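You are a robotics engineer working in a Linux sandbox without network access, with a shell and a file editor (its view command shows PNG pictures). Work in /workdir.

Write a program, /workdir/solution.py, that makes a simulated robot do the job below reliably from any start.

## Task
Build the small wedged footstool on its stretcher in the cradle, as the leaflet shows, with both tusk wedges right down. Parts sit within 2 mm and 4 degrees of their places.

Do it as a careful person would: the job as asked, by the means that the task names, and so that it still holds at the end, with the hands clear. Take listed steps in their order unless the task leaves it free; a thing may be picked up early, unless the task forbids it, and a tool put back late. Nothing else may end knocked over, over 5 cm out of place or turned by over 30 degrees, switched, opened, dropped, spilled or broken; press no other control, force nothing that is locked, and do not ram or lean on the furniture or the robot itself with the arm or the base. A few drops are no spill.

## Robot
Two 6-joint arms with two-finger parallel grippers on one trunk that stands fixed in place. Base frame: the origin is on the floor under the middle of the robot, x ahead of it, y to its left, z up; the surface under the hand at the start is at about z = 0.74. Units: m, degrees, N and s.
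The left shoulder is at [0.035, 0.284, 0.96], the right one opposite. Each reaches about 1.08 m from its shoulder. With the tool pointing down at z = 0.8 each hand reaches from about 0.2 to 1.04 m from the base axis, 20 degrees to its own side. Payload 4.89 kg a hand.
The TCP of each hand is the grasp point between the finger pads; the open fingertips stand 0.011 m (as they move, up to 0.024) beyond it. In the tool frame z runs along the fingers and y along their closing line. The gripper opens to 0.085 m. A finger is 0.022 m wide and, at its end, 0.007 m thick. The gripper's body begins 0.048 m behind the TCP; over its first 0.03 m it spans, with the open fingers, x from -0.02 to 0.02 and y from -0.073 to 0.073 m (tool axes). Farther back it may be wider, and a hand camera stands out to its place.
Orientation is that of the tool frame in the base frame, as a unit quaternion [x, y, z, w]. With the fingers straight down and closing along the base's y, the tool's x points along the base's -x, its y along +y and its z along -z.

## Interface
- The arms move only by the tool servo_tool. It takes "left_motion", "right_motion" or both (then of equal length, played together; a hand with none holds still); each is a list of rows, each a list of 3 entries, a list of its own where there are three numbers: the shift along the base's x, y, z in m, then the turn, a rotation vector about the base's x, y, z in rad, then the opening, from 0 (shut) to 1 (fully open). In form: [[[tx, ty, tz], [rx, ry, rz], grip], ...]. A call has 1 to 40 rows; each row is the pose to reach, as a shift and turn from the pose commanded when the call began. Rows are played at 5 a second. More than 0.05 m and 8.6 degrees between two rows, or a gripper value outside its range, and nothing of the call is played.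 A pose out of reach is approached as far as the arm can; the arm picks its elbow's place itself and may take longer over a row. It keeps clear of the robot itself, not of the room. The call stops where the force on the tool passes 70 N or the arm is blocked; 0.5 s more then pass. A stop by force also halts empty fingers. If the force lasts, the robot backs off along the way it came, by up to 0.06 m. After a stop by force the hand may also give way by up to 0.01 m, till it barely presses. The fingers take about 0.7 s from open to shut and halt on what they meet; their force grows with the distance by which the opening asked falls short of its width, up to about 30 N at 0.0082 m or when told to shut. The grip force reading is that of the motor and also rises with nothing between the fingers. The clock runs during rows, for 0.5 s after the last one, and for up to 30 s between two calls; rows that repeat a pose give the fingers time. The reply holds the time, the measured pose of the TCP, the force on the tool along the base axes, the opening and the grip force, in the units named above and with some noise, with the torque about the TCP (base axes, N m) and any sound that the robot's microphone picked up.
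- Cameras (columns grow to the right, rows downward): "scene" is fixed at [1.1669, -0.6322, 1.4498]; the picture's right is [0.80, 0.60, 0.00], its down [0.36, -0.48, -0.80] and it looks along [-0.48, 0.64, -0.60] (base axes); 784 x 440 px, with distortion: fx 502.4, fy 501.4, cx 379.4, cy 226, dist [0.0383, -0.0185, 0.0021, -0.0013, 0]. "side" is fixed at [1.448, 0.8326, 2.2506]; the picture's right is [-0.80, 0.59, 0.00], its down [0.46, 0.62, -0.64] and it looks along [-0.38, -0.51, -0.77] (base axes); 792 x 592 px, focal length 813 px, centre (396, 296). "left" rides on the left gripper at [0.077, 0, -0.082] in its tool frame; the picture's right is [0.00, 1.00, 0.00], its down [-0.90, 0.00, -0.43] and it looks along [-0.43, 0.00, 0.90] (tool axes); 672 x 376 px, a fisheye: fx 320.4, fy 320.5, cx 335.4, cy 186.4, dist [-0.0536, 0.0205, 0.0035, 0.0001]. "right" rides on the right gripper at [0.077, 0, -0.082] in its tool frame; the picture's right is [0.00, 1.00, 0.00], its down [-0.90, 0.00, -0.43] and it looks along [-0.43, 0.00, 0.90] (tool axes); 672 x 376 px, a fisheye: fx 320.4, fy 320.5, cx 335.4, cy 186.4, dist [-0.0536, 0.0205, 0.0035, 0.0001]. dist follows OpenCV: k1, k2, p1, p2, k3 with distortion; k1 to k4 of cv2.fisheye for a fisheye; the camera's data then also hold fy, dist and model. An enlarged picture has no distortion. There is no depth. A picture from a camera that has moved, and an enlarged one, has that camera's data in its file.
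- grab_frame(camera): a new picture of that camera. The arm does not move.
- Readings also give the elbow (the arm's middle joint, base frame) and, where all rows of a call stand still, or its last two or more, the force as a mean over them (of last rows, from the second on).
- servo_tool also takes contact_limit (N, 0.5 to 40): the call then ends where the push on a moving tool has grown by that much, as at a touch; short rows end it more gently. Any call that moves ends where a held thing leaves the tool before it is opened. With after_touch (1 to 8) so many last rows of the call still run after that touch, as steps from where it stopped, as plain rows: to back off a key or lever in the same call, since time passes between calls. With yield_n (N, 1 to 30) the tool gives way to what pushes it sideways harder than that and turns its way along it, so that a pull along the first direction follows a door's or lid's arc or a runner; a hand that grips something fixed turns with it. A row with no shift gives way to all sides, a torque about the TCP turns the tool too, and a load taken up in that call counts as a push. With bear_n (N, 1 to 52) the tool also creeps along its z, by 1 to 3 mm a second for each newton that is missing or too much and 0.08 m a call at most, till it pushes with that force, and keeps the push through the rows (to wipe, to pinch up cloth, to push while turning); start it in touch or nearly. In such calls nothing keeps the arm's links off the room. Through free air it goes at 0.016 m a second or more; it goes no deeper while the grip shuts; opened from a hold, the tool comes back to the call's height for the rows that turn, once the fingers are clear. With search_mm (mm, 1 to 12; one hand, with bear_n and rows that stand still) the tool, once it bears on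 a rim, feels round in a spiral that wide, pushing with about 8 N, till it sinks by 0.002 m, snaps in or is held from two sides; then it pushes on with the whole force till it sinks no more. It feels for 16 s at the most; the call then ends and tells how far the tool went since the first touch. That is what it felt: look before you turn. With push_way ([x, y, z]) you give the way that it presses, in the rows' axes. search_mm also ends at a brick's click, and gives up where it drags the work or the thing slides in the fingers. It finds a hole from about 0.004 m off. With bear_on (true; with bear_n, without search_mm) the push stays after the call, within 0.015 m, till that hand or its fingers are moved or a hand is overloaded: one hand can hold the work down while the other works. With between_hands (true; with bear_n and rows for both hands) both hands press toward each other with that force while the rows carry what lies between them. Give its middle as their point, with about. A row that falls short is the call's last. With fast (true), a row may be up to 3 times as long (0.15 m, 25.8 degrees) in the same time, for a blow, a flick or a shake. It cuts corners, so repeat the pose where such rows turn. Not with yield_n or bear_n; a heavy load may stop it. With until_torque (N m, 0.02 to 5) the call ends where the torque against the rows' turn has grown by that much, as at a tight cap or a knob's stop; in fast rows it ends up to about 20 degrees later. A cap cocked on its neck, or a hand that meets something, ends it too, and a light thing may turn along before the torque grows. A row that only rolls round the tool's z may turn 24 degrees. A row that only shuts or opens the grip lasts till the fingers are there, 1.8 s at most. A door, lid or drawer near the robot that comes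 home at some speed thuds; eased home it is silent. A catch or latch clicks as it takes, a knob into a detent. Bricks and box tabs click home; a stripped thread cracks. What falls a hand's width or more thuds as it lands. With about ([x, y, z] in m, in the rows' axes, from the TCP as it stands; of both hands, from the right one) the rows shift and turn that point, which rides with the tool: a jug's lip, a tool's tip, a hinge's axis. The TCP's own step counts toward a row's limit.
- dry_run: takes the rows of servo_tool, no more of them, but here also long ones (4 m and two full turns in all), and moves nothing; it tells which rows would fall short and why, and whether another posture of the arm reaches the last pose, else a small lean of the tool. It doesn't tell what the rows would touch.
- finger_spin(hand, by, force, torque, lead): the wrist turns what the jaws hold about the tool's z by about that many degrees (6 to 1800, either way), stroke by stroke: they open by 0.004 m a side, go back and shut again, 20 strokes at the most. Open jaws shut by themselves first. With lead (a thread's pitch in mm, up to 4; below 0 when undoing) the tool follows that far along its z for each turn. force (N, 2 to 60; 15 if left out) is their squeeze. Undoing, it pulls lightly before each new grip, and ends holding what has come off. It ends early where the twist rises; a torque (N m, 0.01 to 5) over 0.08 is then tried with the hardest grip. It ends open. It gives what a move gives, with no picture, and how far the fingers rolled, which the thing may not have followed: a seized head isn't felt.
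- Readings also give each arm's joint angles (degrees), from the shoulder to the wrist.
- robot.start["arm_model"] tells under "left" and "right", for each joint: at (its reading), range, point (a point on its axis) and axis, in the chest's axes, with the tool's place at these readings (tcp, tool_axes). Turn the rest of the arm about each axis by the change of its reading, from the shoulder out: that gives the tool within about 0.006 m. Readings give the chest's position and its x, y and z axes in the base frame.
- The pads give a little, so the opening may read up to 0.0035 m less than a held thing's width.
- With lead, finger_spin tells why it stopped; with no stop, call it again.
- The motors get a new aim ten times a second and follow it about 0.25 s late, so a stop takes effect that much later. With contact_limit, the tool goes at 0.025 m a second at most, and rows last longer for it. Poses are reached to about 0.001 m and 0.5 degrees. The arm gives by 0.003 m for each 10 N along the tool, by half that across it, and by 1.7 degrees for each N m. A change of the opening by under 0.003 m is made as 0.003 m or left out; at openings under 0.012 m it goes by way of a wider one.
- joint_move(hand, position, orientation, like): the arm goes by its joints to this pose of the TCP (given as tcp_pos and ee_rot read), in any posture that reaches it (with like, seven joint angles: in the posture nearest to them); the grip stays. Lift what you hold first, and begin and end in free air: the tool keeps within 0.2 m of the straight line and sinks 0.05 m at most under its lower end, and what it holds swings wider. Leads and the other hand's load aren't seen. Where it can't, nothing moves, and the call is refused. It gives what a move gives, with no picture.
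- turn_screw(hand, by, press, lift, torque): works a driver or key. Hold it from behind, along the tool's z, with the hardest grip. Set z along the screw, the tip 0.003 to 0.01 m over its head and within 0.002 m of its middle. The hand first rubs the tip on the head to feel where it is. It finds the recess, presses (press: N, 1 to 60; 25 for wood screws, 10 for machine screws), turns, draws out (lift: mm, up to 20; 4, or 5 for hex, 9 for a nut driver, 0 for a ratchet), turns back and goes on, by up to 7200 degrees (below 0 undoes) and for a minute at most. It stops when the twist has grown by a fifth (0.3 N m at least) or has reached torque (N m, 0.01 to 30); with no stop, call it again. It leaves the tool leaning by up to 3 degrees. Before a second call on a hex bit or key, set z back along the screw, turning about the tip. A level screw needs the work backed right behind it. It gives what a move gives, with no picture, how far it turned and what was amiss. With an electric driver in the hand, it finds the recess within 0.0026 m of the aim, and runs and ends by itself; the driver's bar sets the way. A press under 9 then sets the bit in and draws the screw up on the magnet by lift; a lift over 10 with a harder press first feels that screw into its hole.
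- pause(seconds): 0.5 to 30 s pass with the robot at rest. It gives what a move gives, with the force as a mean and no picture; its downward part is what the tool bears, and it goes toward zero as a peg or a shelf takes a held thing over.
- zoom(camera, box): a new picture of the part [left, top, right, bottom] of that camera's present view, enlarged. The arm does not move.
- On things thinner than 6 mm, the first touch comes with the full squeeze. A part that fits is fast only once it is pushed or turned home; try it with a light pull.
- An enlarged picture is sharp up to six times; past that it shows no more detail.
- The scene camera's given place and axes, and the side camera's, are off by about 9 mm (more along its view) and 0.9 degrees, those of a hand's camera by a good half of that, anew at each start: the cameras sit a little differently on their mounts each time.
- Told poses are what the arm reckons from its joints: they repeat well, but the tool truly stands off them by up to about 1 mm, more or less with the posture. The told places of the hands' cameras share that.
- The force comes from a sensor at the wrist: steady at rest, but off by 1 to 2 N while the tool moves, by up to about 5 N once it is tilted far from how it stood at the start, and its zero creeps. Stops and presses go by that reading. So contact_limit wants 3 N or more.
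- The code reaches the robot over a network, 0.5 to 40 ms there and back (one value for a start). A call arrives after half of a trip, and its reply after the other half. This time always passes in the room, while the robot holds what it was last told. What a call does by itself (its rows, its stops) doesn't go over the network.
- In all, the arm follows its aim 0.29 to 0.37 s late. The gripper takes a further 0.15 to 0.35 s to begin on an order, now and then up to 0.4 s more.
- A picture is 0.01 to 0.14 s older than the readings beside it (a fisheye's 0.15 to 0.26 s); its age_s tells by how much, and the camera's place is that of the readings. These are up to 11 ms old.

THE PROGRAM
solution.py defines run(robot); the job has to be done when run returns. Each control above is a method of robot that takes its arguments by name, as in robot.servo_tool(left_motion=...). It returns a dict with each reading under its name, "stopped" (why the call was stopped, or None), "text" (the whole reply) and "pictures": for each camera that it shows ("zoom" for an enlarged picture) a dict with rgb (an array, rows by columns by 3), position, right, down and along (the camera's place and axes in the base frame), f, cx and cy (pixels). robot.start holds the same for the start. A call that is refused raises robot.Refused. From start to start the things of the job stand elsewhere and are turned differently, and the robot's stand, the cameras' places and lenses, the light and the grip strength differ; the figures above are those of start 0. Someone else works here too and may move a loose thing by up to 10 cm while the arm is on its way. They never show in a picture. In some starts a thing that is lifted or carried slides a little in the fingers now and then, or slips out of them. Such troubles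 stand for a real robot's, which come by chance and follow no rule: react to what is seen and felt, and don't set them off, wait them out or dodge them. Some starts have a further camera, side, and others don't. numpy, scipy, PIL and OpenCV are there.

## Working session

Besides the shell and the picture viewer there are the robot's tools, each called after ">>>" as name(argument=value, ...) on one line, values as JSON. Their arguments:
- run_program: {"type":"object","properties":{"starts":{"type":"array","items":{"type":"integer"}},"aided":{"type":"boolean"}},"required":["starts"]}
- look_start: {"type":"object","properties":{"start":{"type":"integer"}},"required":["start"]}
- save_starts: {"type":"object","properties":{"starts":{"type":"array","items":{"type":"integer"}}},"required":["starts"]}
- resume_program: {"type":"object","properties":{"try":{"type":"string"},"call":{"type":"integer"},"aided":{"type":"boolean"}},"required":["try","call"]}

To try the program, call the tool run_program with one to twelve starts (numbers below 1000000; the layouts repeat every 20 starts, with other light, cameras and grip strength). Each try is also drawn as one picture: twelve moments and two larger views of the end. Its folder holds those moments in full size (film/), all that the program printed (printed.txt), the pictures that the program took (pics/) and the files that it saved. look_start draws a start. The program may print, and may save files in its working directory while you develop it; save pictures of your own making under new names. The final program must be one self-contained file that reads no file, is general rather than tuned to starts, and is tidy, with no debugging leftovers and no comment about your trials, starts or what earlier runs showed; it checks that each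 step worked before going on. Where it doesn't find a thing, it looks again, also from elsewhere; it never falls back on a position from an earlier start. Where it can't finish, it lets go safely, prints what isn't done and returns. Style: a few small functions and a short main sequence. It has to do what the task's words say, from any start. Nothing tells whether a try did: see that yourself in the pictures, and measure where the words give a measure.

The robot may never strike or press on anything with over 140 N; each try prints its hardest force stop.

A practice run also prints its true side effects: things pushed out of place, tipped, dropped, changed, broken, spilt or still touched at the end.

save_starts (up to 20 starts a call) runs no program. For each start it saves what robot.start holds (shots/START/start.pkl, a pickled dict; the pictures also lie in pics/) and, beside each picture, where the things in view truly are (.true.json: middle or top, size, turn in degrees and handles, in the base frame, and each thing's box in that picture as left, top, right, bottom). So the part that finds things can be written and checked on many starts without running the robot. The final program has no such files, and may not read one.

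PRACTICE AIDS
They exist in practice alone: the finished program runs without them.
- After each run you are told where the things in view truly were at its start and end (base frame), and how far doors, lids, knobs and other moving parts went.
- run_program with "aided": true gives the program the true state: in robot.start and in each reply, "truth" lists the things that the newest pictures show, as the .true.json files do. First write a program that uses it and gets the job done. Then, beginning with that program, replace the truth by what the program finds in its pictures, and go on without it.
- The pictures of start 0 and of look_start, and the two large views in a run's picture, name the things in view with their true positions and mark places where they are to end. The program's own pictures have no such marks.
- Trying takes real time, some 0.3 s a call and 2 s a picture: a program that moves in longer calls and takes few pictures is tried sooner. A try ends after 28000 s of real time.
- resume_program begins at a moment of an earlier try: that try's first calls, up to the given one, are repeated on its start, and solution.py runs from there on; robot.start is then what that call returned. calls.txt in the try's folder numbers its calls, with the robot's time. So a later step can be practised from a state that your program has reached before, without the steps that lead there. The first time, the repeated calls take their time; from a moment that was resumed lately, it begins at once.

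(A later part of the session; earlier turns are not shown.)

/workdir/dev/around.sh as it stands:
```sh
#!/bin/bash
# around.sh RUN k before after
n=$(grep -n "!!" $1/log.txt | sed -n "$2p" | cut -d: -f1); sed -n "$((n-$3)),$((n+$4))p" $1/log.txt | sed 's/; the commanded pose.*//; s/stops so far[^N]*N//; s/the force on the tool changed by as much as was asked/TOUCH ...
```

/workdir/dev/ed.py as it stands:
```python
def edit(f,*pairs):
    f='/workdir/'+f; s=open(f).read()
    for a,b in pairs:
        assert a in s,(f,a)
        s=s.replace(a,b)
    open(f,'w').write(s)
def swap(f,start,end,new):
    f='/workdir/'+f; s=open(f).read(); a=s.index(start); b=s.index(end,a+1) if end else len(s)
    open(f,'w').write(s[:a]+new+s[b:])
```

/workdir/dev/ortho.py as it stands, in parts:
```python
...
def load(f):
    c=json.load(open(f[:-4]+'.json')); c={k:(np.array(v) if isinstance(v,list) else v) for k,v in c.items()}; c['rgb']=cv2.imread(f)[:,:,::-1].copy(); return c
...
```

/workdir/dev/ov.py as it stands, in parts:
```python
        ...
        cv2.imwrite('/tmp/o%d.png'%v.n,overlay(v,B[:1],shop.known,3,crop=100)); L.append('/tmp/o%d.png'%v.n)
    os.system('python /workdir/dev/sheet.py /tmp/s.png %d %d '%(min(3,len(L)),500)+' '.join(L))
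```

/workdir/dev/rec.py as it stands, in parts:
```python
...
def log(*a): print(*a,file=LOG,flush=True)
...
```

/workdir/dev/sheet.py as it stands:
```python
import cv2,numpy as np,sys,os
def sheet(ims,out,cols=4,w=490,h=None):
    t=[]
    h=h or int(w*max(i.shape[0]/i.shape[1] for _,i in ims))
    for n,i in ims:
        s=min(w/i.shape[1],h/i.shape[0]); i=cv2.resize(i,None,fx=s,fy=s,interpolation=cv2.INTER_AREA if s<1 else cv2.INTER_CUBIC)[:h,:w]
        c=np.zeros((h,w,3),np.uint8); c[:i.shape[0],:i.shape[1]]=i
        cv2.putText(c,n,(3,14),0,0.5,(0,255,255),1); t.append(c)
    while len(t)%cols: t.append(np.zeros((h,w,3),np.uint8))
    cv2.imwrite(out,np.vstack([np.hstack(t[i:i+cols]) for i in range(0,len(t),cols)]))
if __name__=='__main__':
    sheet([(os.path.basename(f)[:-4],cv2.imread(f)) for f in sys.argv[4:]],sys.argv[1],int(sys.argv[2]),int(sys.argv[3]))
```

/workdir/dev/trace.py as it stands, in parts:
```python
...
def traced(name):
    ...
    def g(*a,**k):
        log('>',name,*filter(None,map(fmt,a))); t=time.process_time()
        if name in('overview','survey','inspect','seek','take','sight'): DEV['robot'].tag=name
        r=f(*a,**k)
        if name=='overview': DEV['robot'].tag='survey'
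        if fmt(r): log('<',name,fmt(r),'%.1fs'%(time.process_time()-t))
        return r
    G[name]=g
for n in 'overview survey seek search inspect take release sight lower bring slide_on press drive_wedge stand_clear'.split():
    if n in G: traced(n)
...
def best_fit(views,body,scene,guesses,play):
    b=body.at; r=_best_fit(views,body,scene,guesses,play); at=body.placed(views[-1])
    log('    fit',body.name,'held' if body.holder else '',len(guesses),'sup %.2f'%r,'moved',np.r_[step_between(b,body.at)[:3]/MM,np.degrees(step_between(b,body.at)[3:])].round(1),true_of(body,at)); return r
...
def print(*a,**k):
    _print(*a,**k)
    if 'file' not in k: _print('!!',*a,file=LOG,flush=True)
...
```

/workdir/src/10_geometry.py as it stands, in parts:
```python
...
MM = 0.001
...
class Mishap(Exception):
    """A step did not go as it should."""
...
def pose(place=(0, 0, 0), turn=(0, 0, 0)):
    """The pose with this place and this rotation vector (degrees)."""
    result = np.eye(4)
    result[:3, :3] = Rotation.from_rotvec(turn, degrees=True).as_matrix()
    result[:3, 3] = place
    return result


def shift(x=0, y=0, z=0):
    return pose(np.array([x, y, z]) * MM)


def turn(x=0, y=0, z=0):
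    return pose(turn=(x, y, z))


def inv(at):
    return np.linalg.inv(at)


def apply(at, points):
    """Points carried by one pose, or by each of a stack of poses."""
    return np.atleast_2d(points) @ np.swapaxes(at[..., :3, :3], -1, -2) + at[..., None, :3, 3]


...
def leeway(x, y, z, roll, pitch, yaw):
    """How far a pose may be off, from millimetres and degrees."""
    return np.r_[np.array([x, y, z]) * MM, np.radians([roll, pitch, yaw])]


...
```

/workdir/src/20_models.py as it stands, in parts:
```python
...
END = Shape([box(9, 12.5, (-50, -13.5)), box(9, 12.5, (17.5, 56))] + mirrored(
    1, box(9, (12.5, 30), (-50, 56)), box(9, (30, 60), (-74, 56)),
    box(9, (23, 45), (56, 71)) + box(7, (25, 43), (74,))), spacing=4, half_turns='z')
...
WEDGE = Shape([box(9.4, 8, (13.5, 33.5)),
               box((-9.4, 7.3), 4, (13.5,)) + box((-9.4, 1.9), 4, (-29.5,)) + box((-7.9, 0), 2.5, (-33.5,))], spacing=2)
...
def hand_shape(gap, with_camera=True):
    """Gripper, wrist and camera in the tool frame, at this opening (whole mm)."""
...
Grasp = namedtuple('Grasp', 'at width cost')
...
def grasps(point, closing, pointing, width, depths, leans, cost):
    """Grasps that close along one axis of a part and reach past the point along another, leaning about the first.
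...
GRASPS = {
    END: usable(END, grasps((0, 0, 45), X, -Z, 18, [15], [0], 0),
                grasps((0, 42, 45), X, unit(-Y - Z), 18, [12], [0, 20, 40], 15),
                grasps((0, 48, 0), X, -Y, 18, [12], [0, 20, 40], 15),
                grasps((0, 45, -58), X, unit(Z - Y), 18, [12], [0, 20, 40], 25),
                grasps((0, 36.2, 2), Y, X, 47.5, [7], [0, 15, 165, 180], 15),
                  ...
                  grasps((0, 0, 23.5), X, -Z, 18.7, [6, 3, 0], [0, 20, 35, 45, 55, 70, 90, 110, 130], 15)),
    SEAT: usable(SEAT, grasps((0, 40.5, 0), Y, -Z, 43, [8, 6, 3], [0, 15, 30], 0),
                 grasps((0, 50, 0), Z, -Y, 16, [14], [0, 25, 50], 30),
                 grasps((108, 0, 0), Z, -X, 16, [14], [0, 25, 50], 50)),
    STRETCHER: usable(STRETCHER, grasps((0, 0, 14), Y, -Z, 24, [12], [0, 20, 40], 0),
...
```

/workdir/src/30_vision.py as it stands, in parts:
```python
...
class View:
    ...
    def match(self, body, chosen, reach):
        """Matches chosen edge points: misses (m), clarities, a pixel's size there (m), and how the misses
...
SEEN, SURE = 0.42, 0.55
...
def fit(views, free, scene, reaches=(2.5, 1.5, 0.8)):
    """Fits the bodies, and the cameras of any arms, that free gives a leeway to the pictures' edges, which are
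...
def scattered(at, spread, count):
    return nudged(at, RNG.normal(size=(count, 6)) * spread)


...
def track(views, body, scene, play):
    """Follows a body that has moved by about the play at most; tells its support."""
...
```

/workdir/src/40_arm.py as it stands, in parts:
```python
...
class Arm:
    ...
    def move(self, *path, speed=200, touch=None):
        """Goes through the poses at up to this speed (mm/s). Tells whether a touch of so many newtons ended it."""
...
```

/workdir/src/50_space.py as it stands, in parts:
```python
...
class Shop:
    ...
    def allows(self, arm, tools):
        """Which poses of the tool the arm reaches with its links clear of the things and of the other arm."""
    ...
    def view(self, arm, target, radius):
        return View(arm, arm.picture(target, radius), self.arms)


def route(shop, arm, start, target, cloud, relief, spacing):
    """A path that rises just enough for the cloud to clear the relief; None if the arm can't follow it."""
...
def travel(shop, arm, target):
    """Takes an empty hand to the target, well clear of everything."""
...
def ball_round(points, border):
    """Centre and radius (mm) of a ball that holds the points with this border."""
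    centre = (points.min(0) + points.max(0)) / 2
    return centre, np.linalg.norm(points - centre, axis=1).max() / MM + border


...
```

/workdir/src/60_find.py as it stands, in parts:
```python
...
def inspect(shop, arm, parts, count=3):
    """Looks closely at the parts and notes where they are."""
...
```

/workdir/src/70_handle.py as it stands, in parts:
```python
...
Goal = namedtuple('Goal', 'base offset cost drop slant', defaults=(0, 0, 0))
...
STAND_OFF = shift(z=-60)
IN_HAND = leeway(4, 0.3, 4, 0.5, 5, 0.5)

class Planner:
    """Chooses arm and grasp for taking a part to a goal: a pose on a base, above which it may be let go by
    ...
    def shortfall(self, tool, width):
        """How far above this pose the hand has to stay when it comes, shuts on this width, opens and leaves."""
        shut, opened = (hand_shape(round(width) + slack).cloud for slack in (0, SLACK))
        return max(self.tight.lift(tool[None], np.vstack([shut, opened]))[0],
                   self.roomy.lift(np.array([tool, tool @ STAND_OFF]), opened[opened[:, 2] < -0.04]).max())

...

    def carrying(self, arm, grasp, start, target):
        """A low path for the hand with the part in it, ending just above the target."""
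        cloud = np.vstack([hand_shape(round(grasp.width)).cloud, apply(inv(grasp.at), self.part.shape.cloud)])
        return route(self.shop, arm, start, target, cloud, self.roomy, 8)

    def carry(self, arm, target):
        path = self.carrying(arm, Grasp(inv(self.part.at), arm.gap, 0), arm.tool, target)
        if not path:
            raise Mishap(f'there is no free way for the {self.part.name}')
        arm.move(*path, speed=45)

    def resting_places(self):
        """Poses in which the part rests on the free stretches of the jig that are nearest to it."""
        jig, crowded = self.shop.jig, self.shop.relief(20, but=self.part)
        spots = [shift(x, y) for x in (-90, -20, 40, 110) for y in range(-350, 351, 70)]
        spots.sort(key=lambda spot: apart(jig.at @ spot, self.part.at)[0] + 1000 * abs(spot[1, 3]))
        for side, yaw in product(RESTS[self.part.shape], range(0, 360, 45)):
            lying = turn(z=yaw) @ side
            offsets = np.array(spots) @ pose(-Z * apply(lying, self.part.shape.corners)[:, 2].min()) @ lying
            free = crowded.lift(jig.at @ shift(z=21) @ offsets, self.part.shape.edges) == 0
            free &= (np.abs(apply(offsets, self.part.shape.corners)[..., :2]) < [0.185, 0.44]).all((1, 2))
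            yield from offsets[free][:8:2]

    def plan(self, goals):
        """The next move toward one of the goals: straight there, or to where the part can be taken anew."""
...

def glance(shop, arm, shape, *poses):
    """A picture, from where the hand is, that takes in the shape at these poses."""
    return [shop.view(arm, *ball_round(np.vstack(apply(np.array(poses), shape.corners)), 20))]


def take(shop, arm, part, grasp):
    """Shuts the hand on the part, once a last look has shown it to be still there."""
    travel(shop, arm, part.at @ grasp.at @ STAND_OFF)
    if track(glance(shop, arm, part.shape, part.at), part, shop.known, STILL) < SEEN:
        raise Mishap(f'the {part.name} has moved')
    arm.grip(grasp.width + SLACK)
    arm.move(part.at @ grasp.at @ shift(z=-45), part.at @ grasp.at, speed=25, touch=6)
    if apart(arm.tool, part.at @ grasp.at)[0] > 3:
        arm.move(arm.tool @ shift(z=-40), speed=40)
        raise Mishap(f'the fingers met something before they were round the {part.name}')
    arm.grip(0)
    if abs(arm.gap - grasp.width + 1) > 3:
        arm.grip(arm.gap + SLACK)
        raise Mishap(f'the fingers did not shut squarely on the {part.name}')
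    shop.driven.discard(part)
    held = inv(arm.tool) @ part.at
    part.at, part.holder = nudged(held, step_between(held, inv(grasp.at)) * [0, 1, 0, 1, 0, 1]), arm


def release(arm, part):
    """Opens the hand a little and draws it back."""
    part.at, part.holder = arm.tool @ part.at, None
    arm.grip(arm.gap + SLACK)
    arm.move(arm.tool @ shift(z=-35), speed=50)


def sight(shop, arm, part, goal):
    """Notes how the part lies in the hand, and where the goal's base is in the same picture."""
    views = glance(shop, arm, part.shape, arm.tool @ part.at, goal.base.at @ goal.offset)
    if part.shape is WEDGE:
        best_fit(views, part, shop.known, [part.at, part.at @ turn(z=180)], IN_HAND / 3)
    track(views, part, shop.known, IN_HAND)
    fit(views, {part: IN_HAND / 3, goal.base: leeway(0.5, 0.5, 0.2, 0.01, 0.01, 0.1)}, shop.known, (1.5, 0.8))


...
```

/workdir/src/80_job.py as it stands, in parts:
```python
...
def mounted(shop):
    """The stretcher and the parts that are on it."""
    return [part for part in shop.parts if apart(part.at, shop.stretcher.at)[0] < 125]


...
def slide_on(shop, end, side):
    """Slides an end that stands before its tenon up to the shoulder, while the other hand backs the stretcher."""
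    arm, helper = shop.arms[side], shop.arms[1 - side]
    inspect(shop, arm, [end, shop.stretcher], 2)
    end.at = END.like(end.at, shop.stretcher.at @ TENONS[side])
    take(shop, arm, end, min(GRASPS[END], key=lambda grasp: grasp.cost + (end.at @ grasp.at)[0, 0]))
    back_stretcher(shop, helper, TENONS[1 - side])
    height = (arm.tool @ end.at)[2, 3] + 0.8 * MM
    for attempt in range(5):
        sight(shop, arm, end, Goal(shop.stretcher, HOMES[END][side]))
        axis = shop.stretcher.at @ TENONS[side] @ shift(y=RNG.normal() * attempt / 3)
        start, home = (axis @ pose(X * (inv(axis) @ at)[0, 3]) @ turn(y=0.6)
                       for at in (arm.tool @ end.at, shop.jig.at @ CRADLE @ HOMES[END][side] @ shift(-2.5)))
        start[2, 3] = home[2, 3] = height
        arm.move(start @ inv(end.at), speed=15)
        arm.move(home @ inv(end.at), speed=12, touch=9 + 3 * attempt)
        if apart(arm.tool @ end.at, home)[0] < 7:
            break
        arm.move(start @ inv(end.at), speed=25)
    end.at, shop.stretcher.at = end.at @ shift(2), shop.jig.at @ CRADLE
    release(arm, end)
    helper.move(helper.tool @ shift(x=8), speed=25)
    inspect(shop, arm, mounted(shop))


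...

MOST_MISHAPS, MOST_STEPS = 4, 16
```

```bash
cd /workdir && cat > /tmp/e.py <<'E'
import sys; sys.path.insert(0,'/workdir/dev')
from ed import *
edit('src/20_models.py',
 ("grasps((0, 0, 45), X, -Z, 18, [15], [0], 0)","grasps((0, 0, 45), X, -Z, 18, [24, 15], [0], 0)"),
 ("43, [8, 6, 3], [0, 15, 30], 0)","43, [15, 6, 3], [0, 15, 30], 0)"),
 ("Z, -Y, 16, [14], [0, 25, 50], 30)","Z, -Y, 16, [14], [0, 25, 50], 45)"),
 ("Z, -X, 16, [14], [0, 25, 50], 50)","Z, -X, 16, [14], [0, 25, 50], 65)"),
)
edit('src/70_handle.py',("IN_HAND = leeway(4, 0.3, 4, 0.5, 5, 0.5)","IN_HAND = leeway(5, 0.3, 5, 0.5, 6, 0.5)\nSTAGE = 18"))
swap('src/70_handle.py','    def carrying(','    def resting_places','''    def carrying(self, arm, grasp, start, target):
        """A low path for the hand with the part in it, ending just above the target, and with room below the part
        if the arm's reach allows."""
        held = apply(inv(grasp.at), self.part.shape.cloud)
        clouds = (np.vstack([hand_shape(round(grasp.width)).cloud, held, held - room * MM * target[2, :3]])
                  for room in (10, 0))
        return next(filter(None, (route(self.shop, arm, start, target, cloud, self.roomy, 8) for cloud in clouds)), None)

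''')
swap('src/70_handle.py','def glance(','def take(','''def glance(shop, arms, shape, *poses):
    """Pictures, from where these hands are, that take in the shape at these poses."""
    return [shop.view(arm, *ball_round(np.vstack(apply(np.array(poses), shape.corners)), 20)) for arm in arms]


''')
edit('src/70_handle.py',("glance(shop, arm, part.shape, part.at)","glance(shop, [arm], part.shape, part.at)"),
 ("shift(z=-35), speed=50)","shift(z=-40), speed=50)"))
swap('src/70_handle.py','def sight(',None,'''def sight(shop, views, part):
    """Notes how the part lies in the hand; which way round a wedge is may show only now that its blade is bare."""
    confirmed = track(views, part, shop.known, IN_HAND)
    if confirmed < SEEN:
        raise Mishap(f'the {part.name} is not in the hand as it should be')
    held = part.at
    if part.shape is WEDGE and best_fit(views, part, shop.known, [held @ turn(z=180)], IN_HAND / 3) < confirmed + 0.05:
        part.at = held


def aim(shop, arm, part, goal):
    """Notes where the held part is and, in the same pictures, the goal's base. It takes two to range a wedge."""
    cameras = shop.arms if part.shape is WEDGE else [arm]
    views = glance(shop, cameras, part.shape, arm.tool @ part.at, goal.base.at @ goal.offset)
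    sight(shop, views, part)
    fit(views, {part: IN_HAND / 3, goal.base: leeway(0.5, 0.5, 0.2, 0.01, 0.01, 0.1)}, shop.known)


def carry(shop, planner, arm, part, place):
    """Takes the held part to just above the place, by feel and in stages, with a look at it after each stage or
    touch; tells if it got there."""
    touches = 0
    for _ in range(20):
        path = planner.carrying(arm, Grasp(inv(part.at), arm.gap, 0), arm.tool, place @ inv(part.at))
        if not path or touches > 4:
            break
        if arm.move(*path[:STAGE], speed=45, touch=4):
            touches += 1
        elif len(path) <= STAGE:
            return True
        sight(shop, glance(shop, [arm], part.shape, arm.tool @ part.at), part)
    return False


def set_down(shop, planner, arm, part, goal):
    """Lowers the held part onto its goal by feel, a little to one side if it lands too high; tells if it is down."""
    for attempt in range(6):
        if not carry(shop, planner, arm, part, goal.base.at @ goal.offset):
            break
        aim(shop, arm, part, goal)
        place = scattered(goal.base.at @ goal.offset, leeway(1, 1, 0, 0, 0, 0) * attempt / 3, 1)[0]
        target, rise = place @ inv(part.at), Z + place[:3, 0] * goal.slant
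        above = pose(rise * (arm.tool[2, 3] - target[2, 3])) @ target
        target = pose(rise * min(planner.shortfall(target, arm.gap), goal.drop * MM)) @ target
        arm.move(above, above, shift(z=0 if goal.drop else -6) @ target, speed=12, touch=6 + attempt)
        if arm.tool[2, 3] - target[2, 3] < 5 * MM:
            return True
    return False


def bring(shop, parts, goals):
    """Makes the next move that takes one of the parts toward one of the goals; puts it back if it won't go."""
    for arm in shop.arms:
        travel(shop, arm, arm.rest)
    planners = {part: Planner(shop, part) for part in parts}
    plans = [plan for plan in (planner.plan(goals) for planner in planners.values()) if plan]
    if not plans:
        raise Mishap(f'the {parts[0].name} cannot be taken where it lies')
    _, part, arm, grasp, goal = min(plans, key=lambda plan: plan.cost)
    if goal.base is shop.stretcher:
        inspect(shop, arm, mounted(shop), 2)
    inspect(shop, arm, [part], 2)
    planner, origin = Planner(shop, part), Goal(shop.jig, inv(shop.jig.at) @ part.at)
    take(shop, arm, part, grasp)
    if not set_down(shop, planner, arm, part, goal):
        set_down(shop, planner, arm, part, origin)
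        raise Mishap(f'the {part.name} does not go to its place')
    release(arm, part)
    part.at = goal.base.at @ goal.offset
    inspect(shop, arm, mounted(shop) if goal.base is shop.stretcher else [part])


''')
edit('src/80_job.py',
 ("    take(shop, arm, end, min(GRASPS[END], key=lambda grasp: grasp.cost + (end.at @ grasp.at)[0, 0]))",
  "    above_shoulder = grasps((0, 0, 45), X, -Z, 18, [15], [0], 0)\n    take(shop, arm, end, min(above_shoulder, key=lambda grasp: (end.at @ grasp.at)[0, 0]))"),
 ("        sight(shop, arm, end, Goal","        aim(shop, arm, end, Goal"),
 ("arm.move(start @ inv(end.at), speed=15)","arm.move(start @ inv(end.at), speed=15, touch=9)"),
 ("arm.move(start @ inv(end.at), speed=25)","arm.move(start @ inv(end.at), speed=25, touch=9)"),
 ("MOST_MISHAPS, MOST_STEPS = 4, 16","MOST_MISHAPS, MOST_STEPS = 6, 16"))
edit('dev/trace.py',("'overview survey seek search inspect take release sight lower bring","'overview survey seek search inspect take release carry aim set_down bring"),("'take','sight')","'take','carry','aim')"))
E
python /tmp/e.py; dev/build.sh dev/rec.py dev/trace.py; nproc; grep -n "ZOOM\|STEP" runs/013_start10/log.txt | tail -42 | awk '{printf "%s:%s ",$3,$5}'
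```

```text
1269 solution.py
2
87:inspect 88:take 89:sight 90:inspect 91:inspect 92:inspect 93:overview 94:overview 95:overview 96:overview 97:survey 98:survey 99:survey 100:survey 101:survey 102:survey 103:survey 104:survey 105:seek 106:seek 107:seek 108:seek 109:seek 110:seek 111:overview 112:overview 113:overview 114:overview 115:survey 116:survey 117:survey 118:survey 119:survey 120:survey 121:survey 122:survey 123:seek 124:seek 125:seek 126:seek 127:seek 128:seek 
```

>>> run_program(starts=[10,12,15,16,17,18,19,8,11,21,24,23], aided=true)

```text
start 10: the program ran to its end; ended at 973 s after 381 calls; force stops 0; side effects: none; picture: runs/014_start10/film.png
truly, at the start (base frame, m): stool end middle [0.68, -0.295, 0.826], turned 90.0 degrees; stool end middle [0.655, 0.26, 0.826], turned -180.0 degrees; tusk wedge middle [0.84, -0.32, 0.788], turned 90.0 degrees; tusk wedge middle [0.84, -0.26, 0.788], turned 90.0 degrees; stool seat middle [0.805, 0.265, 0.772], turned 90.0 degrees; footstool leaflet middle [0.472, -0.03, 0.873], turned 90.0 degrees; stool stretcher middle [0.74, -0.03, 0.828], turned 90.0 degrees
truly, at the end (base frame, m): stool end middle [0.74, -0.114, 0.826], turned 90.0 degrees; stool end middle [0.74, 0.055, 0.826], turned 90.0 degrees; tusk wedge middle [0.783, -0.249, 0.759], turned -137.0 degrees; tusk wedge middle [0.74, 0.074, 0.829], turned 90.0 degrees; stool seat middle [0.805, 0.265, 0.772], turned 90.0 degrees
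truly, parts that move: veneer press platen slides from 0 (shut) to 50 (open) mm: 0 at the start, 0 to 0 on the way, 0 at the end
Mishap: stopped in row 20 (right hand): the held thing left the tool; the commanded pose is now the measured one
Mishap: the wedge cannot be taken where it lies
Mishap: the wedge cannot be taken where it lies
Mishap: the wedge cannot be taken where it lies
Mishap: the wedge cannot be taken where it lies
Mishap: the wedge cannot be taken where it lies
Not done: the wedges, the seat
time 973.4 pictures 129 cpu 157

start 12: the program ran to its end; ended at 1116 s after 436 calls; force stops 0; side effects: none; picture: runs/014_start12/film.png
truly, at the start (base frame, m): stool end middle [0.68, -0.295, 0.826], turned 90.0 degrees; stool end middle [0.655, 0.26, 0.826], turned -180.0 degrees; tusk wedge middle [0.84, -0.32, 0.788], turned 90.0 degrees; tusk wedge middle [0.84, -0.26, 0.788], turned 90.0 degrees; stool seat middle [0.805, 0.265, 0.772], turned 90.0 degrees; stool stretcher middle [0.74, -0.03, 0.828], turned 90.0 degrees; footstool leaflet middle [0.472, -0.03, 0.873], turned 90.0 degrees
truly, at the end (base frame, m): stool end middle [0.74, -0.114, 0.826], turned 90.0 degrees; stool end middle [0.739, 0.054, 0.826], turned 90.0 degrees; tusk wedge middle [0.792, -0.259, 0.759], turned -150.0 degrees; tusk wedge middle [0.84, -0.26, 0.788], turned 88.0 degrees; stool seat middle [0.805, 0.265, 0.772], turned 90.0 degrees
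truly, parts that move: veneer press platen slides from 0 (shut) to 50 (open) mm: 0 at the start, 0 to 0 on the way, 0 at the end
Mishap: the end is not in the hand as it should be
Mishap: the wedge does not go to its place
Mishap: the wedge does not go to its place
Mishap: stopped in row 18 (right hand): the held thing left the tool; the commanded pose is now the measured one
Mishap: the wedge cannot be taken where it lies
Mishap: the wedge cannot be taken where it lies
Not done: the wedges, the seat
time 1115.5 pictures 143 cpu 157

start 15: the program ran to its end; ended at 1013 s after 388 calls; force stops 0; side effects: none; picture: runs/014_start15/film.png
truly, at the start (base frame, m): stool end middle [0.68, -0.295, 0.826], turned 90.0 degrees; stool end middle [0.655, 0.26, 0.826], turned -180.0 degrees; tusk wedge middle [0.84, -0.32, 0.788], turned 90.0 degrees; tusk wedge middle [0.84, -0.26, 0.788], turned 90.0 degrees; stool seat middle [0.805, 0.265, 0.772], turned 90.0 degrees; footstool leaflet middle [0.472, -0.03, 0.873], turned 90.0 degrees; stool stretcher middle [0.74, -0.03, 0.828], turned 90.0 degrees
truly, at the end (base frame, m): stool end middle [0.739, -0.114, 0.826], turned 90.0 degrees; stool end middle [0.74, 0.054, 0.826], turned -90.0 degrees; tusk wedge middle [0.739, -0.133, 0.829], turned -91.0 degrees; tusk wedge middle [0.74, 0.073, 0.829], turned 90.0 degrees; stool seat middle [0.74, -0.03, 0.89], turned 90.0 degrees
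truly, parts that move: veneer press platen slides from 0 (shut) to 50 (open) mm: 0 at the start, 0 to 0 on the way, 0 at the end
Mishap: stopped in row 6 (right hand): the held thing left the tool; the commanded pose is now the measured one
Mishap: the wedge is not where it should be
The footstool is built.
time 1013.2 pictures 125 cpu 124

start 16: the program ran to its end; ended at 928 s after 359 calls; force stops 0; side effects: none; picture: runs/014_start16/film.png
truly, at the start (base frame, m): stool end middle [0.68, -0.295, 0.826], turned 90.0 degrees; stool end middle [0.655, 0.26, 0.826], turned -180.0 degrees; tusk wedge middle [0.84, -0.32, 0.788], turned 90.0 degrees; tusk wedge middle [0.84, -0.26, 0.788], turned 90.0 degrees; stool seat middle [0.805, 0.265, 0.772], turned 90.0 degrees; footstool leaflet middle [0.472, -0.03, 0.873], turned 90.0 degrees; stool stretcher middle [0.74, -0.03, 0.828], turned 90.0 degrees
truly, at the end (base frame, m): stool end middle [0.74, -0.115, 0.826], turned 90.0 degrees; stool end middle [0.74, 0.054, 0.826], turned 90.0 degrees; tusk wedge middle [0.74, -0.133, 0.829], turned -90.0 degrees; tusk wedge middle [0.74, 0.073, 0.829], turned 90.0 degrees; stool seat middle [0.74, -0.03, 0.89], turned 90.0 degrees
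truly, parts that move: veneer press platen slides from 0 (shut) to 50 (open) mm: 0 at the start, 0 to 0 on the way, 0 at the end
Mishap: the wedge does not go to its place
The footstool is built.
time 928.5 pictures 113 cpu 96

start 17: the program ran to its end; ended at 927 s after 361 calls; force stops 0; side effects: none; picture: runs/014_start17/film.png
truly, at the start (base frame, m): stool end middle [0.68, -0.295, 0.826], turned 90.0 degrees; stool end middle [0.655, 0.26, 0.826], turned -180.0 degrees; tusk wedge middle [0.84, -0.32, 0.788], turned 90.0 degrees; tusk wedge middle [0.84, -0.26, 0.788], turned 90.0 degrees; stool seat middle [0.805, 0.265, 0.772], turned 90.0 degrees; footstool leaflet middle [0.472, -0.03, 0.873], turned 90.0 degrees; stool stretcher middle [0.74, -0.03, 0.828], turned 90.0 degrees
truly, at the end (base frame, m): stool end middle [0.74, -0.114, 0.826], turned 90.0 degrees; stool end middle [0.74, 0.055, 0.826], turned 90.0 degrees; tusk wedge middle [0.74, -0.133, 0.829], turned -90.0 degrees; tusk wedge middle [0.74, 0.074, 0.83], turned 90.0 degrees; stool seat middle [0.74, -0.03, 0.89], turned 90.0 degrees
truly, parts that move: veneer press platen slides from 0 (shut) to 50 (open) mm: 0 at the start, 0 to 0 on the way, 0 at the end
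Mishap: the wedge does not go to its place
The footstool is built.
time 927.1 pictures 113 cpu 96

start 18: the program ran to its end; ended at 839 s after 334 calls; force stops 0; side effects: none; picture: runs/014_start18/film.png
truly, at the start (base frame, m): stool end middle [0.68, -0.295, 0.826], turned 90.0 degrees; stool end middle [0.655, 0.26, 0.826], turned -180.0 degrees; tusk wedge middle [0.84, -0.32, 0.788], turned 90.0 degrees; tusk wedge middle [0.84, -0.26, 0.788], turned 90.0 degrees; stool seat middle [0.805, 0.265, 0.772], turned 90.0 degrees; footstool leaflet middle [0.472, -0.03, 0.873], turned 90.0 degrees; stool stretcher middle [0.74, -0.03, 0.828], turned 90.0 degrees; footstool jig board middle [0.76, -0.03, 0.783], turned 90.0 degrees
truly, at the end (base frame, m): stool end middle [0.74, -0.114, 0.826], turned 90.0 degrees; stool end middle [0.74, 0.055, 0.826], turned 90.0 degrees; tusk wedge middle [0.741, -0.133, 0.829], turned -90.0 degrees; tusk wedge middle [0.74, 0.074, 0.829], turned 90.0 degrees; stool seat middle [0.74, -0.03, 0.89], turned 90.0 degrees
truly, parts that move: veneer press platen slides from 0 (shut) to 50 (open) mm: 0 at the start, 0 to 0 on the way, 0 at the end
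Mishap: the wedge is not where it should be
The footstool is built.
time 839.3 pictures 105 cpu 103

start 19: the program ran to its end; ended at 715 s after 287 calls; force stops 0; side effects: none; picture: runs/014_start19/film.png
truly, at the start (base frame, m): stool end middle [0.68, -0.295, 0.826], turned 90.0 degrees; stool end middle [0.655, 0.26, 0.826], turned -180.0 degrees; tusk wedge middle [0.84, -0.32, 0.788], turned 90.0 degrees; tusk wedge middle [0.84, -0.26, 0.788], turned 90.0 degrees; stool seat middle [0.805, 0.265, 0.772], turned 90.0 degrees; stool stretcher middle [0.74, -0.03, 0.828], turned 90.0 degrees; footstool leaflet middle [0.472, -0.03, 0.873], turned 90.0 degrees; footstool jig board middle [0.76, -0.03, 0.783], turned 90.0 degrees
truly, at the end (base frame, m): stool end middle [0.74, -0.114, 0.826], turned 90.0 degrees; stool end middle [0.739, 0.056, 0.826], turned -90.0 degrees; tusk wedge middle [0.74, -0.133, 0.829], turned -90.0 degrees; tusk wedge middle [0.74, 0.074, 0.829], turned 90.0 degrees; stool seat middle [0.74, -0.029, 0.89], turned 90.0 degrees
The footstool is built.
time 714.9 pictures 90 cpu 70

start 8: the program ran to its end; ended at 722 s after 287 calls; force stops 0; side effects: none; picture: runs/014_start8/film.png
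truly, at the start (base frame, m): stool end middle [0.68, -0.295, 0.826], turned 90.0 degrees; stool end middle [0.655, 0.26, 0.826], turned -180.0 degrees; tusk wedge middle [0.84, -0.32, 0.788], turned 90.0 degrees; tusk wedge middle [0.84, -0.26, 0.788], turned 90.0 degrees; stool seat middle [0.805, 0.265, 0.772], turned 90.0 degrees; footstool leaflet middle [0.472, -0.03, 0.873], turned 90.0 degrees; stool stretcher middle [0.74, -0.03, 0.828], turned 90.0 degrees
truly, at the end (base frame, m): stool end middle [0.74, -0.114, 0.826], turned 90.0 degrees; stool end middle [0.739, 0.055, 0.826], turned 90.0 degrees; tusk wedge middle [0.74, -0.133, 0.829], turned -90.0 degrees; tusk wedge middle [0.74, 0.073, 0.829], turned 90.0 degrees; stool seat middle [0.74, -0.029, 0.89], turned 90.0 degrees
truly, parts that move: veneer press platen slides from 0 (shut) to 50 (open) mm: 0 at the start, 0 to 0 on the way, 0 at the end
The footstool is built.
time 721.7 pictures 89 cpu 70

start 11: the program ran to its end; ended at 708 s after 284 calls; force stops 0; side effects: none; picture: runs/014_start11/film.png
truly, at the start (base frame, m): stool end middle [0.68, -0.295, 0.826], turned 90.0 degrees; stool end middle [0.655, 0.26, 0.826], turned -180.0 degrees; tusk wedge middle [0.84, -0.32, 0.788], turned 90.0 degrees; tusk wedge middle [0.84, -0.26, 0.788], turned 90.0 degrees; stool seat middle [0.805, 0.265, 0.772], turned 90.0 degrees; footstool leaflet middle [0.472, -0.03, 0.873], turned 90.0 degrees; stool stretcher middle [0.74, -0.03, 0.828], turned 90.0 degrees; footstool jig board middle [0.76, -0.03, 0.783], turned 90.0 degrees
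truly, at the end (base frame, m): stool end middle [0.74, -0.114, 0.826], turned 90.0 degrees; stool end middle [0.739, 0.055, 0.826], turned -90.0 degrees; tusk wedge middle [0.74, -0.133, 0.829], turned -90.0 degrees; tusk wedge middle [0.739, 0.073, 0.829], turned 90.0 degrees; stool seat middle [0.74, -0.029, 0.89], turned 90.0 degrees
truly, parts that move: veneer press platen slides from 0 (shut) to 50 (open) mm: 0 at the start, 0 to 0 on the way, 0 at the end
The footstool is built.
time 707.5 pictures 89 cpu 72

start 21: the program ran to its end; ended at 758 s after 294 calls; force stops 0; side effects: none; picture: runs/014_start21/film.png
truly, at the start (base frame, m): stool end middle [0.73, -0.195, 0.826], turned 90.0 degrees; stool end middle [0.705, 0.36, 0.826], turned -180.0 degrees; tusk wedge middle [0.89, -0.22, 0.788], turned 90.0 degrees; tusk wedge middle [0.89, -0.16, 0.788], turned 90.0 degrees; stool seat middle [0.855, 0.365, 0.772], turned 90.0 degrees; footstool leaflet middle [0.522, 0.07, 0.873], turned 90.0 degrees; stool stretcher middle [0.79, 0.07, 0.828], turned 90.0 degrees
truly, at the end (base frame, m): stool end middle [0.79, -0.015, 0.826], turned 90.0 degrees; stool end middle [0.789, 0.155, 0.826], turned 90.0 degrees; tusk wedge middle [0.789, 0.173, 0.829], turned 90.0 degrees; tusk wedge middle [0.79, -0.033, 0.829], turned -90.0 degrees; stool seat middle [0.79, 0.07, 0.89], turned 90.0 degrees; footstool leaflet middle [0.522, 0.07, 0.873], turned 90.0 degrees
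truly, parts that move: veneer press platen slides from 0 (shut) to 50 (open) mm: 0 at the start, 0 to 0 on the way, 0 at the end; veneer press wheel turns from 0 (shut) to 1500 (open) degrees: 0 at the start, 0 to 0 on the way, 0 at the end
The footstool is built.
time 757.6 pictures 90 cpu 74

start 24: the program ran to its end; ended at 935 s after 360 calls; force stops 0; side effects: none; picture: runs/014_start24/film.png
truly, at the start (base frame, m): stool end middle [0.78, -0.245, 0.826], turned 90.0 degrees; stool end middle [0.755, 0.31, 0.826], turned -180.0 degrees; tusk wedge middle [0.94, -0.27, 0.788], turned 90.0 degrees; tusk wedge middle [0.94, -0.21, 0.788], turned 90.0 degrees; stool seat middle [0.905, 0.315, 0.772], turned 90.0 degrees; footstool leaflet middle [0.572, 0.02, 0.873], turned 90.0 degrees
truly, at the end (base frame, m): stool end middle [0.84, -0.065, 0.826], turned 90.0 degrees; stool end middle [0.839, 0.104, 0.826], turned 90.0 degrees; tusk wedge middle [0.84, -0.084, 0.829], turned -90.0 degrees; tusk wedge middle [0.839, 0.123, 0.829], turned 91.0 degrees; stool seat middle [0.84, 0.02, 0.89], turned 90.0 degrees
truly, parts that move: veneer press platen slides from 0 (shut) to 50 (open) mm: 0 at the start, 0 to 0 on the way, 0 at the end
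Mishap: the left hand did not get where it should
Mishap: the wedge is not where it should be
The footstool is built.
time 935.2 pictures 116 cpu 112

start 23: the program ran to its end; ended at 837 s after 334 calls; force stops 0; side effects: none; picture: runs/014_start23/film.png
truly, at the start (base frame, m): stool end middle [0.73, -0.295, 0.826], turned 90.0 degrees; stool end middle [0.705, 0.26, 0.826], turned -180.0 degrees; tusk wedge middle [0.89, -0.32, 0.788], turned 90.0 degrees; tusk wedge middle [0.89, -0.26, 0.788], turned 90.0 degrees; stool seat middle [0.855, 0.265, 0.772], turned 90.0 degrees; footstool leaflet middle [0.527, -0.034, 0.873], turned 90.0 degrees; stool stretcher middle [0.79, -0.03, 0.828], turned 90.0 degrees
truly, at the end (base frame, m): stool end middle [0.79, -0.114, 0.826], turned 90.0 degrees; stool end middle [0.79, 0.054, 0.826], turned 90.0 degrees; tusk wedge middle [0.79, 0.073, 0.829], turned 90.0 degrees; tusk wedge middle [0.79, -0.133, 0.829], turned -90.0 degrees; stool seat middle [0.79, -0.03, 0.89], turned 90.0 degrees
truly, parts that move: veneer press platen slides from 0 (shut) to 50 (open) mm: 0 at the start, 0 to 0 on the way, 0 at the end
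Mishap: the left hand did not get where it should
The footstool is built.
time 836.6 pictures 105 cpu 95
```

```bash
cd /workdir; A() { echo "=== $1 $2"; dev/around.sh runs/014_start$1 $2 $3 ${4:-0} | sed 's/ true .*//' | grep -v ZOOM; }; A 12 1 10; A 16 1 48; A 18 1 22; A 23 1 8; A 24 1 6; A 24 2 8; A 15 2 8
```

```text
=== 12 1
 245.2 left 3 [654.8 260.3 870.3] F [-0.6, 0.7, 1.6] gap 0.018 41.8
> set_down left end goal(jig [-20. 147. 74. -0. -0. -90.])
> carry left end
 250.7 left 22 4 [680.1 217.6 899.3] F [-0.3, 0.5, -2.2] gap 0.018 41.7
 251.5 left 1 4 [680.1 217.6 899.2] F [-0.1, 0.4, -2.2] gap 0.018 41.4
 fit end held 3 sup 0.81 moved [ 0.2 -0.5 -0.5 -0.2 -0. 0.1] err [ 0.6 0.3 -0.4]
 253.6 left 21 4 [685.5 210.5 901.6] F [0.2, 0.1, -0.9] gap 0.018 41.6 stopped in row 6 (left hand): TOUCH
 fit end held 3 sup 0.33 moved [ 0.2 0. -0.3 -0. 0. 0. ] err [-0.3 -3.9 31.3]
!! Mishap: the end is not in the hand as it should be
=== 16 1
 391.0 right 13 [ 556.4 -157. 1041.3] F [0.7, 0.2, -0.1] gap 0.0851 0.1
 fit wedge 3 sup 0.84 moved [-0.2 -0.2 -0.8 0. 0. -0. ] err [-0.3 -0.8 -0.5]
> take right wedge grasp([ 8. 0. 40. 179. -0. -16.] w16 c2)
 395.3 right 16 [ 840. -242. 886.4] F [0.0, 0.2, 0.8] gap 0.0851 0.0
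 fit wedge 3 sup 0.84 moved [ 0.2 0.3 1.3 -0. -0. 0. ] err [-0.1 -0.5 0.8]
 397.6 right 3 [ 839.9 -242. 886.4] F [0.0, 0.2, 0.4] gap 0.0255 0.1
 401.3 right 15 6 [ 839.9 -252.4 828.3] F [0.2, 0.1, 0.8] gap 0.0255 0.0
 403.2 right 3 [ 839.9 -252.3 828.3] F [0.5, 0.1, 1.0] gap 0.016 34.5
> set_down right wedge goal(stretcher [104. 0. 2. 0. 0. 0.])
> carry right wedge
 411.2 right 22 4 [ 808.4 -146.5 907.7] F [0.2, 0.1, 0.4] gap 0.016 35.0
 415.1 right 12 4 [ 801.1 -124. 969.8] F [-0.2, -0.2, 0.3] gap 0.016 35.2
 fit wedge held 3 sup 0.73 moved [-0.4 0.1 0.9 -0.8 0.1 -0.8] err [ 0.1 -0.8 -0.6]
 fit wedge held 1 sup 0.62 moved [ -0.7 0. 0.5 31. 2. 177.3] err [ 0.1 -1.6 -1. ]
 421.9 right 21 4 [766.9 -7.3 975.4] F [0.0, -0.4, 0.6] gap 0.016 35.0
 fit wedge held 3 sup 0.73 moved [-0.4 -0.2 0.4 -0. -0.1 0. ] err [-0.5 -1.4 -0.3]
 fit wedge held 1 sup 0.66 moved [ -0.8 -0. 0.5 30.4 2. 177.4] err [-0.5 -2.2 -0.7]
 427.1 right 20 4 [742.2 77.2 967.8] F [-0.1, -0.1, 0.9] gap 0.016 35.0
 fit wedge held 3 sup 0.73 moved [ 0.1 -0. -0.3 0. -0. -0. ] err [ 0.4 -0.9 -0.6]
 fit wedge held 1 sup 0.61 moved [ -0.6 -0. 0.6 -31.3 -2. -177.3] err [ 0.4 -1.6 -1.1]
< carry False 1.0s
< set_down False 1.0s
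> set_down right wedge goal(jig [ 79. -231. 36. -0. -0. 90.])
> carry right wedge
 433.8 right 20 4 [777.6 -41.7 973.9] F [-0.2, 0.5, 0.9] gap 0.016 34.9
 fit wedge held 3 sup 0.76 moved [-0. -0. -0.2 0. -0.1 -0. ] err [-0.2 -0.9 -0.4]
 fit wedge held 1 sup 0.62 moved [ -0.5 -0. 0.5 31.2 1.9 177.3] err [-0.2 -1.5 -0.8]
 441.2 right 22 4 [ 806.2 -137.1 922.7] F [-0.1, 0.9, 1.1] gap 0.016 34.9
 443.4 right 6 4 [ 810.3 -150.4 898.5] F [0.0, 0.1, 0.7] gap 0.016 35.0
 fit wedge held 3 sup 0.76 moved [-0. -0.4 -0.3 0. 0.1 -0. ] err [-0.6 -1.3 -0.5]
 fit wedge held 1 sup 0.63 moved [ -0.6 0. 0.6 -31.5 -1.8 -177.2] err [-0.6 -2. -1. ]
 449.3 right 19 4 [ 840. -251.4 891.3] F [0.5, 0.4, 0.5] gap 0.016 34.5
< carry True 0.7s
> aim right wedge goal(jig [ 79. -231. 36. -0. -0. 90.])
 fit wedge held 3 sup 0.76 moved [ 0.2 0.1 0. -0. -0.1 0. ] err [-0.2 -0.3 -0.7]
 fit wedge held 1 sup 0.66 moved [ -1.2 0. 0.9 -30.3 -1.8 -177.4] err [-0.2 -1.7 -1.4]
 455.0 right 22 6 [ 840.5 -252.3 845.4] F [0.2, 0.1, 1.1] gap 0.016 34.8
 457.7 right 12 6 [ 840.7 -252.2 828.4] F [0.4, 0.1, 2.1] gap 0.016 35.0 stopped in row 11 (right hand): TOUCH
< set_down True 1.3s
!! Mishap: the wedge does not go to its place
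=== 18 1
< carry True 1.0s
> aim left seat goal(stretcher [ 0. 0. 62. 0. 0. 0.])
 fit seat held 3 sup 0.75 moved [-0.1 -0.3 0.1 -0.1 -0. 0. ] err [ 0.1 -0.5 -0.1]
 695.9 left 21 6 [700.3 -30. 896.3] F [-0.4, -0.5, -1.6] gap 0.0428 29.6 stopped in row 19 (left hand): TOUCH
< set_down True 1.5s
> release left seat
 697.5 left 3 [700.2 -30. 896.3] F [-0.2, -0.5, 0.3] gap 0.0532 0.0
 699.5 left 7 [700.1 -29.7 936.3] F [-0.5, -0.9, -0.1] gap 0.0532 0.0
> inspect left [stretcher end end]
 703.0 left 13 [ 546.8 -192.8 1041.3] F [-0.1, -0.9, 0.2] gap 0.0532 0.0
 704.8 left 3 [ 546.8 -192.8 1041.3] F [-0.3, -0.8, 0.4] gap 0.0852 0.0
 709.2 left 18 [ 503.2 56.6 1041.6] F [-0.7, -0.9, 0.5] gap 0.0852 0.1
 713.7 left 19 [ 697.6 219. 1041.4] F [-1.0, -0.4, 0.5] gap 0.0852 0.0
 fit stretcher 3 sup 0.54 moved [-0.2 -0.2 0.6 -0. -0. -0.1] err [ 0.7 -0.2 -0.1]
 fit end 3 sup 0.72 moved [ 0.2 -0.3 0.4 0. -0. -0.1] err [ 0.9 -0.5 -0.1]
 fit end 3 sup 0.73 moved [-0. -0.5 0.7 -0. 0. 0.1] err [ 0.2 -0.8 -0.2]
 fit seat 3 sup 0.83 moved [-0.1 -0.1 0.2 -0. -0. 0.2] err [ 0.8 -0.1 -0.5]
 fit wedge 3 sup 0.42 moved [ 0.2 0.2 -0.1 0. -0. 0.5] err [ 0.2 0.1 -0.3]
!! Mishap: the wedge is not where it should be
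=== 23 1
 fit wedge 3 sup 0.81 moved [ 0. 0.4 0.3 0. -0. 0.1] err [0.3 0.9 0.6]
 fit wedge 3 sup 0.48 moved [ 0.1 0.1 -0.1 0. 0. 0. ] err [0.5 0.1 0.4]
> inspect left [seat] 2
 637.0 left 15 [ 906.8 309. 1041.5] F [-0.1, -0.3, -1.0] gap 0.0851 0.1
 641.0 left 16 [ 802. 575.8 1042.8] F [10.0, -19.1, 2.3] gap 0.0851 0.1
 642.8 left 5 [ 801.7 575.7 1043.1] F [18.2, -34.3, 4.7] gap 0.0851 0.1
 644.7 left 6 [ 801.8 575.8 1043. ] F [26.8, -49.6, 6.8] gap 0.0851 0.0
!! Mishap: the left hand did not get where it should
=== 24 1
> inspect left [seat] 2
 672.2 left 15 [ 955.9 360.4 1042.5] F [-0.1, -2.1, 0.3] gap 0.0851 0.1
 676.3 left 16 [ 850.5 626. 1043.2] F [9.4, -19.7, 2.1] gap 0.0851 0.1
 678.0 left 5 [ 851.8 626.1 1043.4] F [17.7, -36.3, 3.6] gap 0.0851 0.0
 680.0 left 6 [ 850.6 625.7 1043.8] F [27.8, -52.4, 5.9] gap 0.0851 0.0
!! Mishap: the left hand did not get where it should
=== 24 2
 855.2 left 16 [ 884.4 271.3 1042.1] F [0.5, -1.0, 0.2] gap 0.0851 0.0
 fit stretcher 3 sup 0.56 moved [-0.4 0.1 0.3 -0. -0. 0.2] err [-0.3 0.7 0.1]
 fit end 3 sup 0.74 moved [ 0.3 0.7 0.3 -0. 0. -0.1] err [-0. 1.2 0.1]
 fit end 3 sup 0.74 moved [-0.1 -0. 0.4 -0. 0. 0.4] err [-0.3 1.1 0.6]
 fit seat 3 sup 0.81 moved [-0.7 0.5 0.3 -0. -0. 0.3] err [-0.6 1.1 0.1]
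 fit wedge 3 sup 0.38 moved [-6.1 -0.2 -3.6 -3.6 7. 3.5] err [-1.8 0.7 -0.2]
!! Mishap: the wedge is not where it should be
=== 15 2
 815.5 left 22 [ 771.2 -18.2 1042.3] F [-0.4, 0.2, -0.4] gap 0.0851 0.0
 817.5 left 6 [ 791.1 -29.2 1042.1] F [-0.1, -0.1, -0.3] gap 0.0851 0.0
 fit stretcher 3 sup 0.61 moved [ 0.1 -0.3 -0.5 -0. 0. -0.1] err [ 0.2 -0.1 -0.7]
 fit end 3 sup 0.76 moved [ 0. -0.6 -0.3 -0. -0. 0.1] err [ 0.4 -0.5 -0.4]
 fit end 3 sup 0.77 moved [ 0.3 -0.3 -0.5 -0. -0. -0. ] err [ 0.1 -0.1 -0.5]
 fit wedge 3 sup 0.42 moved [ 0. 0.5 -0.2 -0. -0. 0. ] err [-1. 1. 0.9]
!! Mishap: the wedge is not where it should be
```

```bash
cd /workdir && ls shots/3/pics shots/4/pics runs/014_start23/film; grep -n "ZOOM" runs/014_start23/log.txt | awk '$1 ~ /:63[0-9]/'; for s in 0 1 3 4 5 7 9; do python - <<E
import json,glob
seen={}
for f in glob.glob('shots/$s/pics/*.true.json'):
    t=json.load(open(f)); t=t['things'] if isinstance(t,dict) else t
    for o in t: seen[o['name'],tuple(o.get('centre') or o.get('top'))]=o
print('--',$s)
for (n,c),o in seen.items():
    if not any(k in n for k in ('stool','wedge')) and c[2]+(o['size'][2]/2 if len(o['size'])>2 else 0)>0.82: print('  ',n,c,o['size'])
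E
done
```

```text
runs/014_start23/film:
00_0s.png
01_26s.png
02_87s.png
03_115s.png
04_151s.png
05_187s.png
06_269s.png
07_337s.png
08_419s.png
09_530s.png
10_743s.png
11_837s.png

shots/3/pics:
000_left.json
000_left.png
000_left.true.json
000_right.json
000_right.png
000_right.true.json
000_scene.json
000_scene.png
000_scene.true.json
000_side.json
000_side.png
000_side.true.json

shots/4/pics:
000_left.json
000_left.png
000_left.true.json
000_right.json
000_right.png
000_right.true.json
000_scene.json
000_scene.png
000_scene.true.json
000_side.json
000_side.png
000_side.true.json
431:631.4 ZOOM 79 left inspect f 590.8
439:637.0 ZOOM 80 left inspect f 687.5
-- 0
-- 1
-- 3
-- 4
-- 5
-- 7
-- 9
```

```bash
cd /workdir && python dev/sheet.py /tmp/s.png 2 780 runs/014_start23/film/00_0s.png runs/014_start24/film/00_0s.png shots/3/pics/000_side.png shots/4/pics/000_side.png; for d in runs/013_* runs/014_*; do awk -v d=$d '/^    [0-9.]+ (left|right) [0-9]+  \[/ { s=$0; sub(/.*F \[/,"",s); sub(/\].*/,"",s); split(s,f,","); if (sqrt(f[1]^2+f[2]^2+f[3]^2)>7 && $3>3) print d, $0 }' $d/log.txt; done | sed 's/  */ /g' | cut -c1-130 | grep -v "013_start1[02]"; python - <<'E'
import re,glob,numpy as np
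P={'left':[],'right':[]}
for d in glob.glob('runs/01[34]_*'):
    for l in open(d+'/log.txt'):
        m=re.match(r'\s+[\d.]+ (left|right) \d+ \d* \[(.*?)\]',l)
        if m: P[m[1]].append((*np.array(m[2].split(),float),int(d.split('start')[1])))
for k,v in P.items():
    v=np.array(v); print(k,v.min(0),v.max(0)); print(np.unique(v[np.abs(v[:,1])>540].round(-1)[:,:3],axis=0))
E
```

```text
runs/014_start23 641.0 left 16 [ 802. 575.8 1042.8] F [10.0, -19.1, 2.3] gap 0.0851 0.1
runs/014_start23 642.8 left 5 [ 801.7 575.7 1043.1] F [18.2, -34.3, 4.7] gap 0.0851 0.1
runs/014_start23 644.7 left 6 [ 801.8 575.8 1043. ] F [26.8, -49.6, 6.8] gap 0.0851 0.0
runs/014_start24 676.3 left 16 [ 850.5 626. 1043.2] F [9.4, -19.7, 2.1] gap 0.0851 0.1
runs/014_start24 678.0 left 5 [ 851.8 626.1 1043.4] F [17.7, -36.3, 3.6] gap 0.0851 0.0
runs/014_start24 680.0 left 6 [ 850.6 625.7 1043.8] F [27.8, -52.4, 5.9] gap 0.0851 0.0
left [ 436.9 -229.9  778.     1. ] [ 956.3  643.1 1130.9   24. ]
[[ 640.  540. 1040.]
 [ 690.  540. 1040.]
 [ 690.  640. 1040.]
 [ 750.  610. 1040.]
 [ 800.  560. 1040.]
 [ 800.  580. 1040.]
 [ 850.  550. 1040.]
 [ 850.  630. 1040.]
 [ 860.  550. 1040.]
 [ 860.  560. 1040.]
 [ 860.  570. 1040.]]
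right [ 375.1 -702.9  777.6    1. ] [ 951.1  191.9 1131.    24. ]
[[ 420. -560. 1040.]
 [ 630. -540. 1040.]
 [ 640. -550. 1040.]
 [ 640. -540. 1040.]
 [ 660. -700. 1040.]
 [ 670. -700. 1040.]
 [ 690. -550. 1040.]
 [ 720. -550. 1040.]
 [ 720. -540. 1040.]
 [ 750. -560. 1040.]
 [ 760. -570. 1050.]
 [ 770. -600. 1040.]
 [ 770. -580. 1040.]
 [ 790. -620. 1040.]
 [ 790. -560. 1040.]
 [ 840. -620. 1040.]
 [ 850. -590. 1040.]
 [ 850. -580. 1040.]
 [ 860. -570. 1040.]
 [ 860. -570. 1050.]
 [ 890. -570. 1040.]]
```

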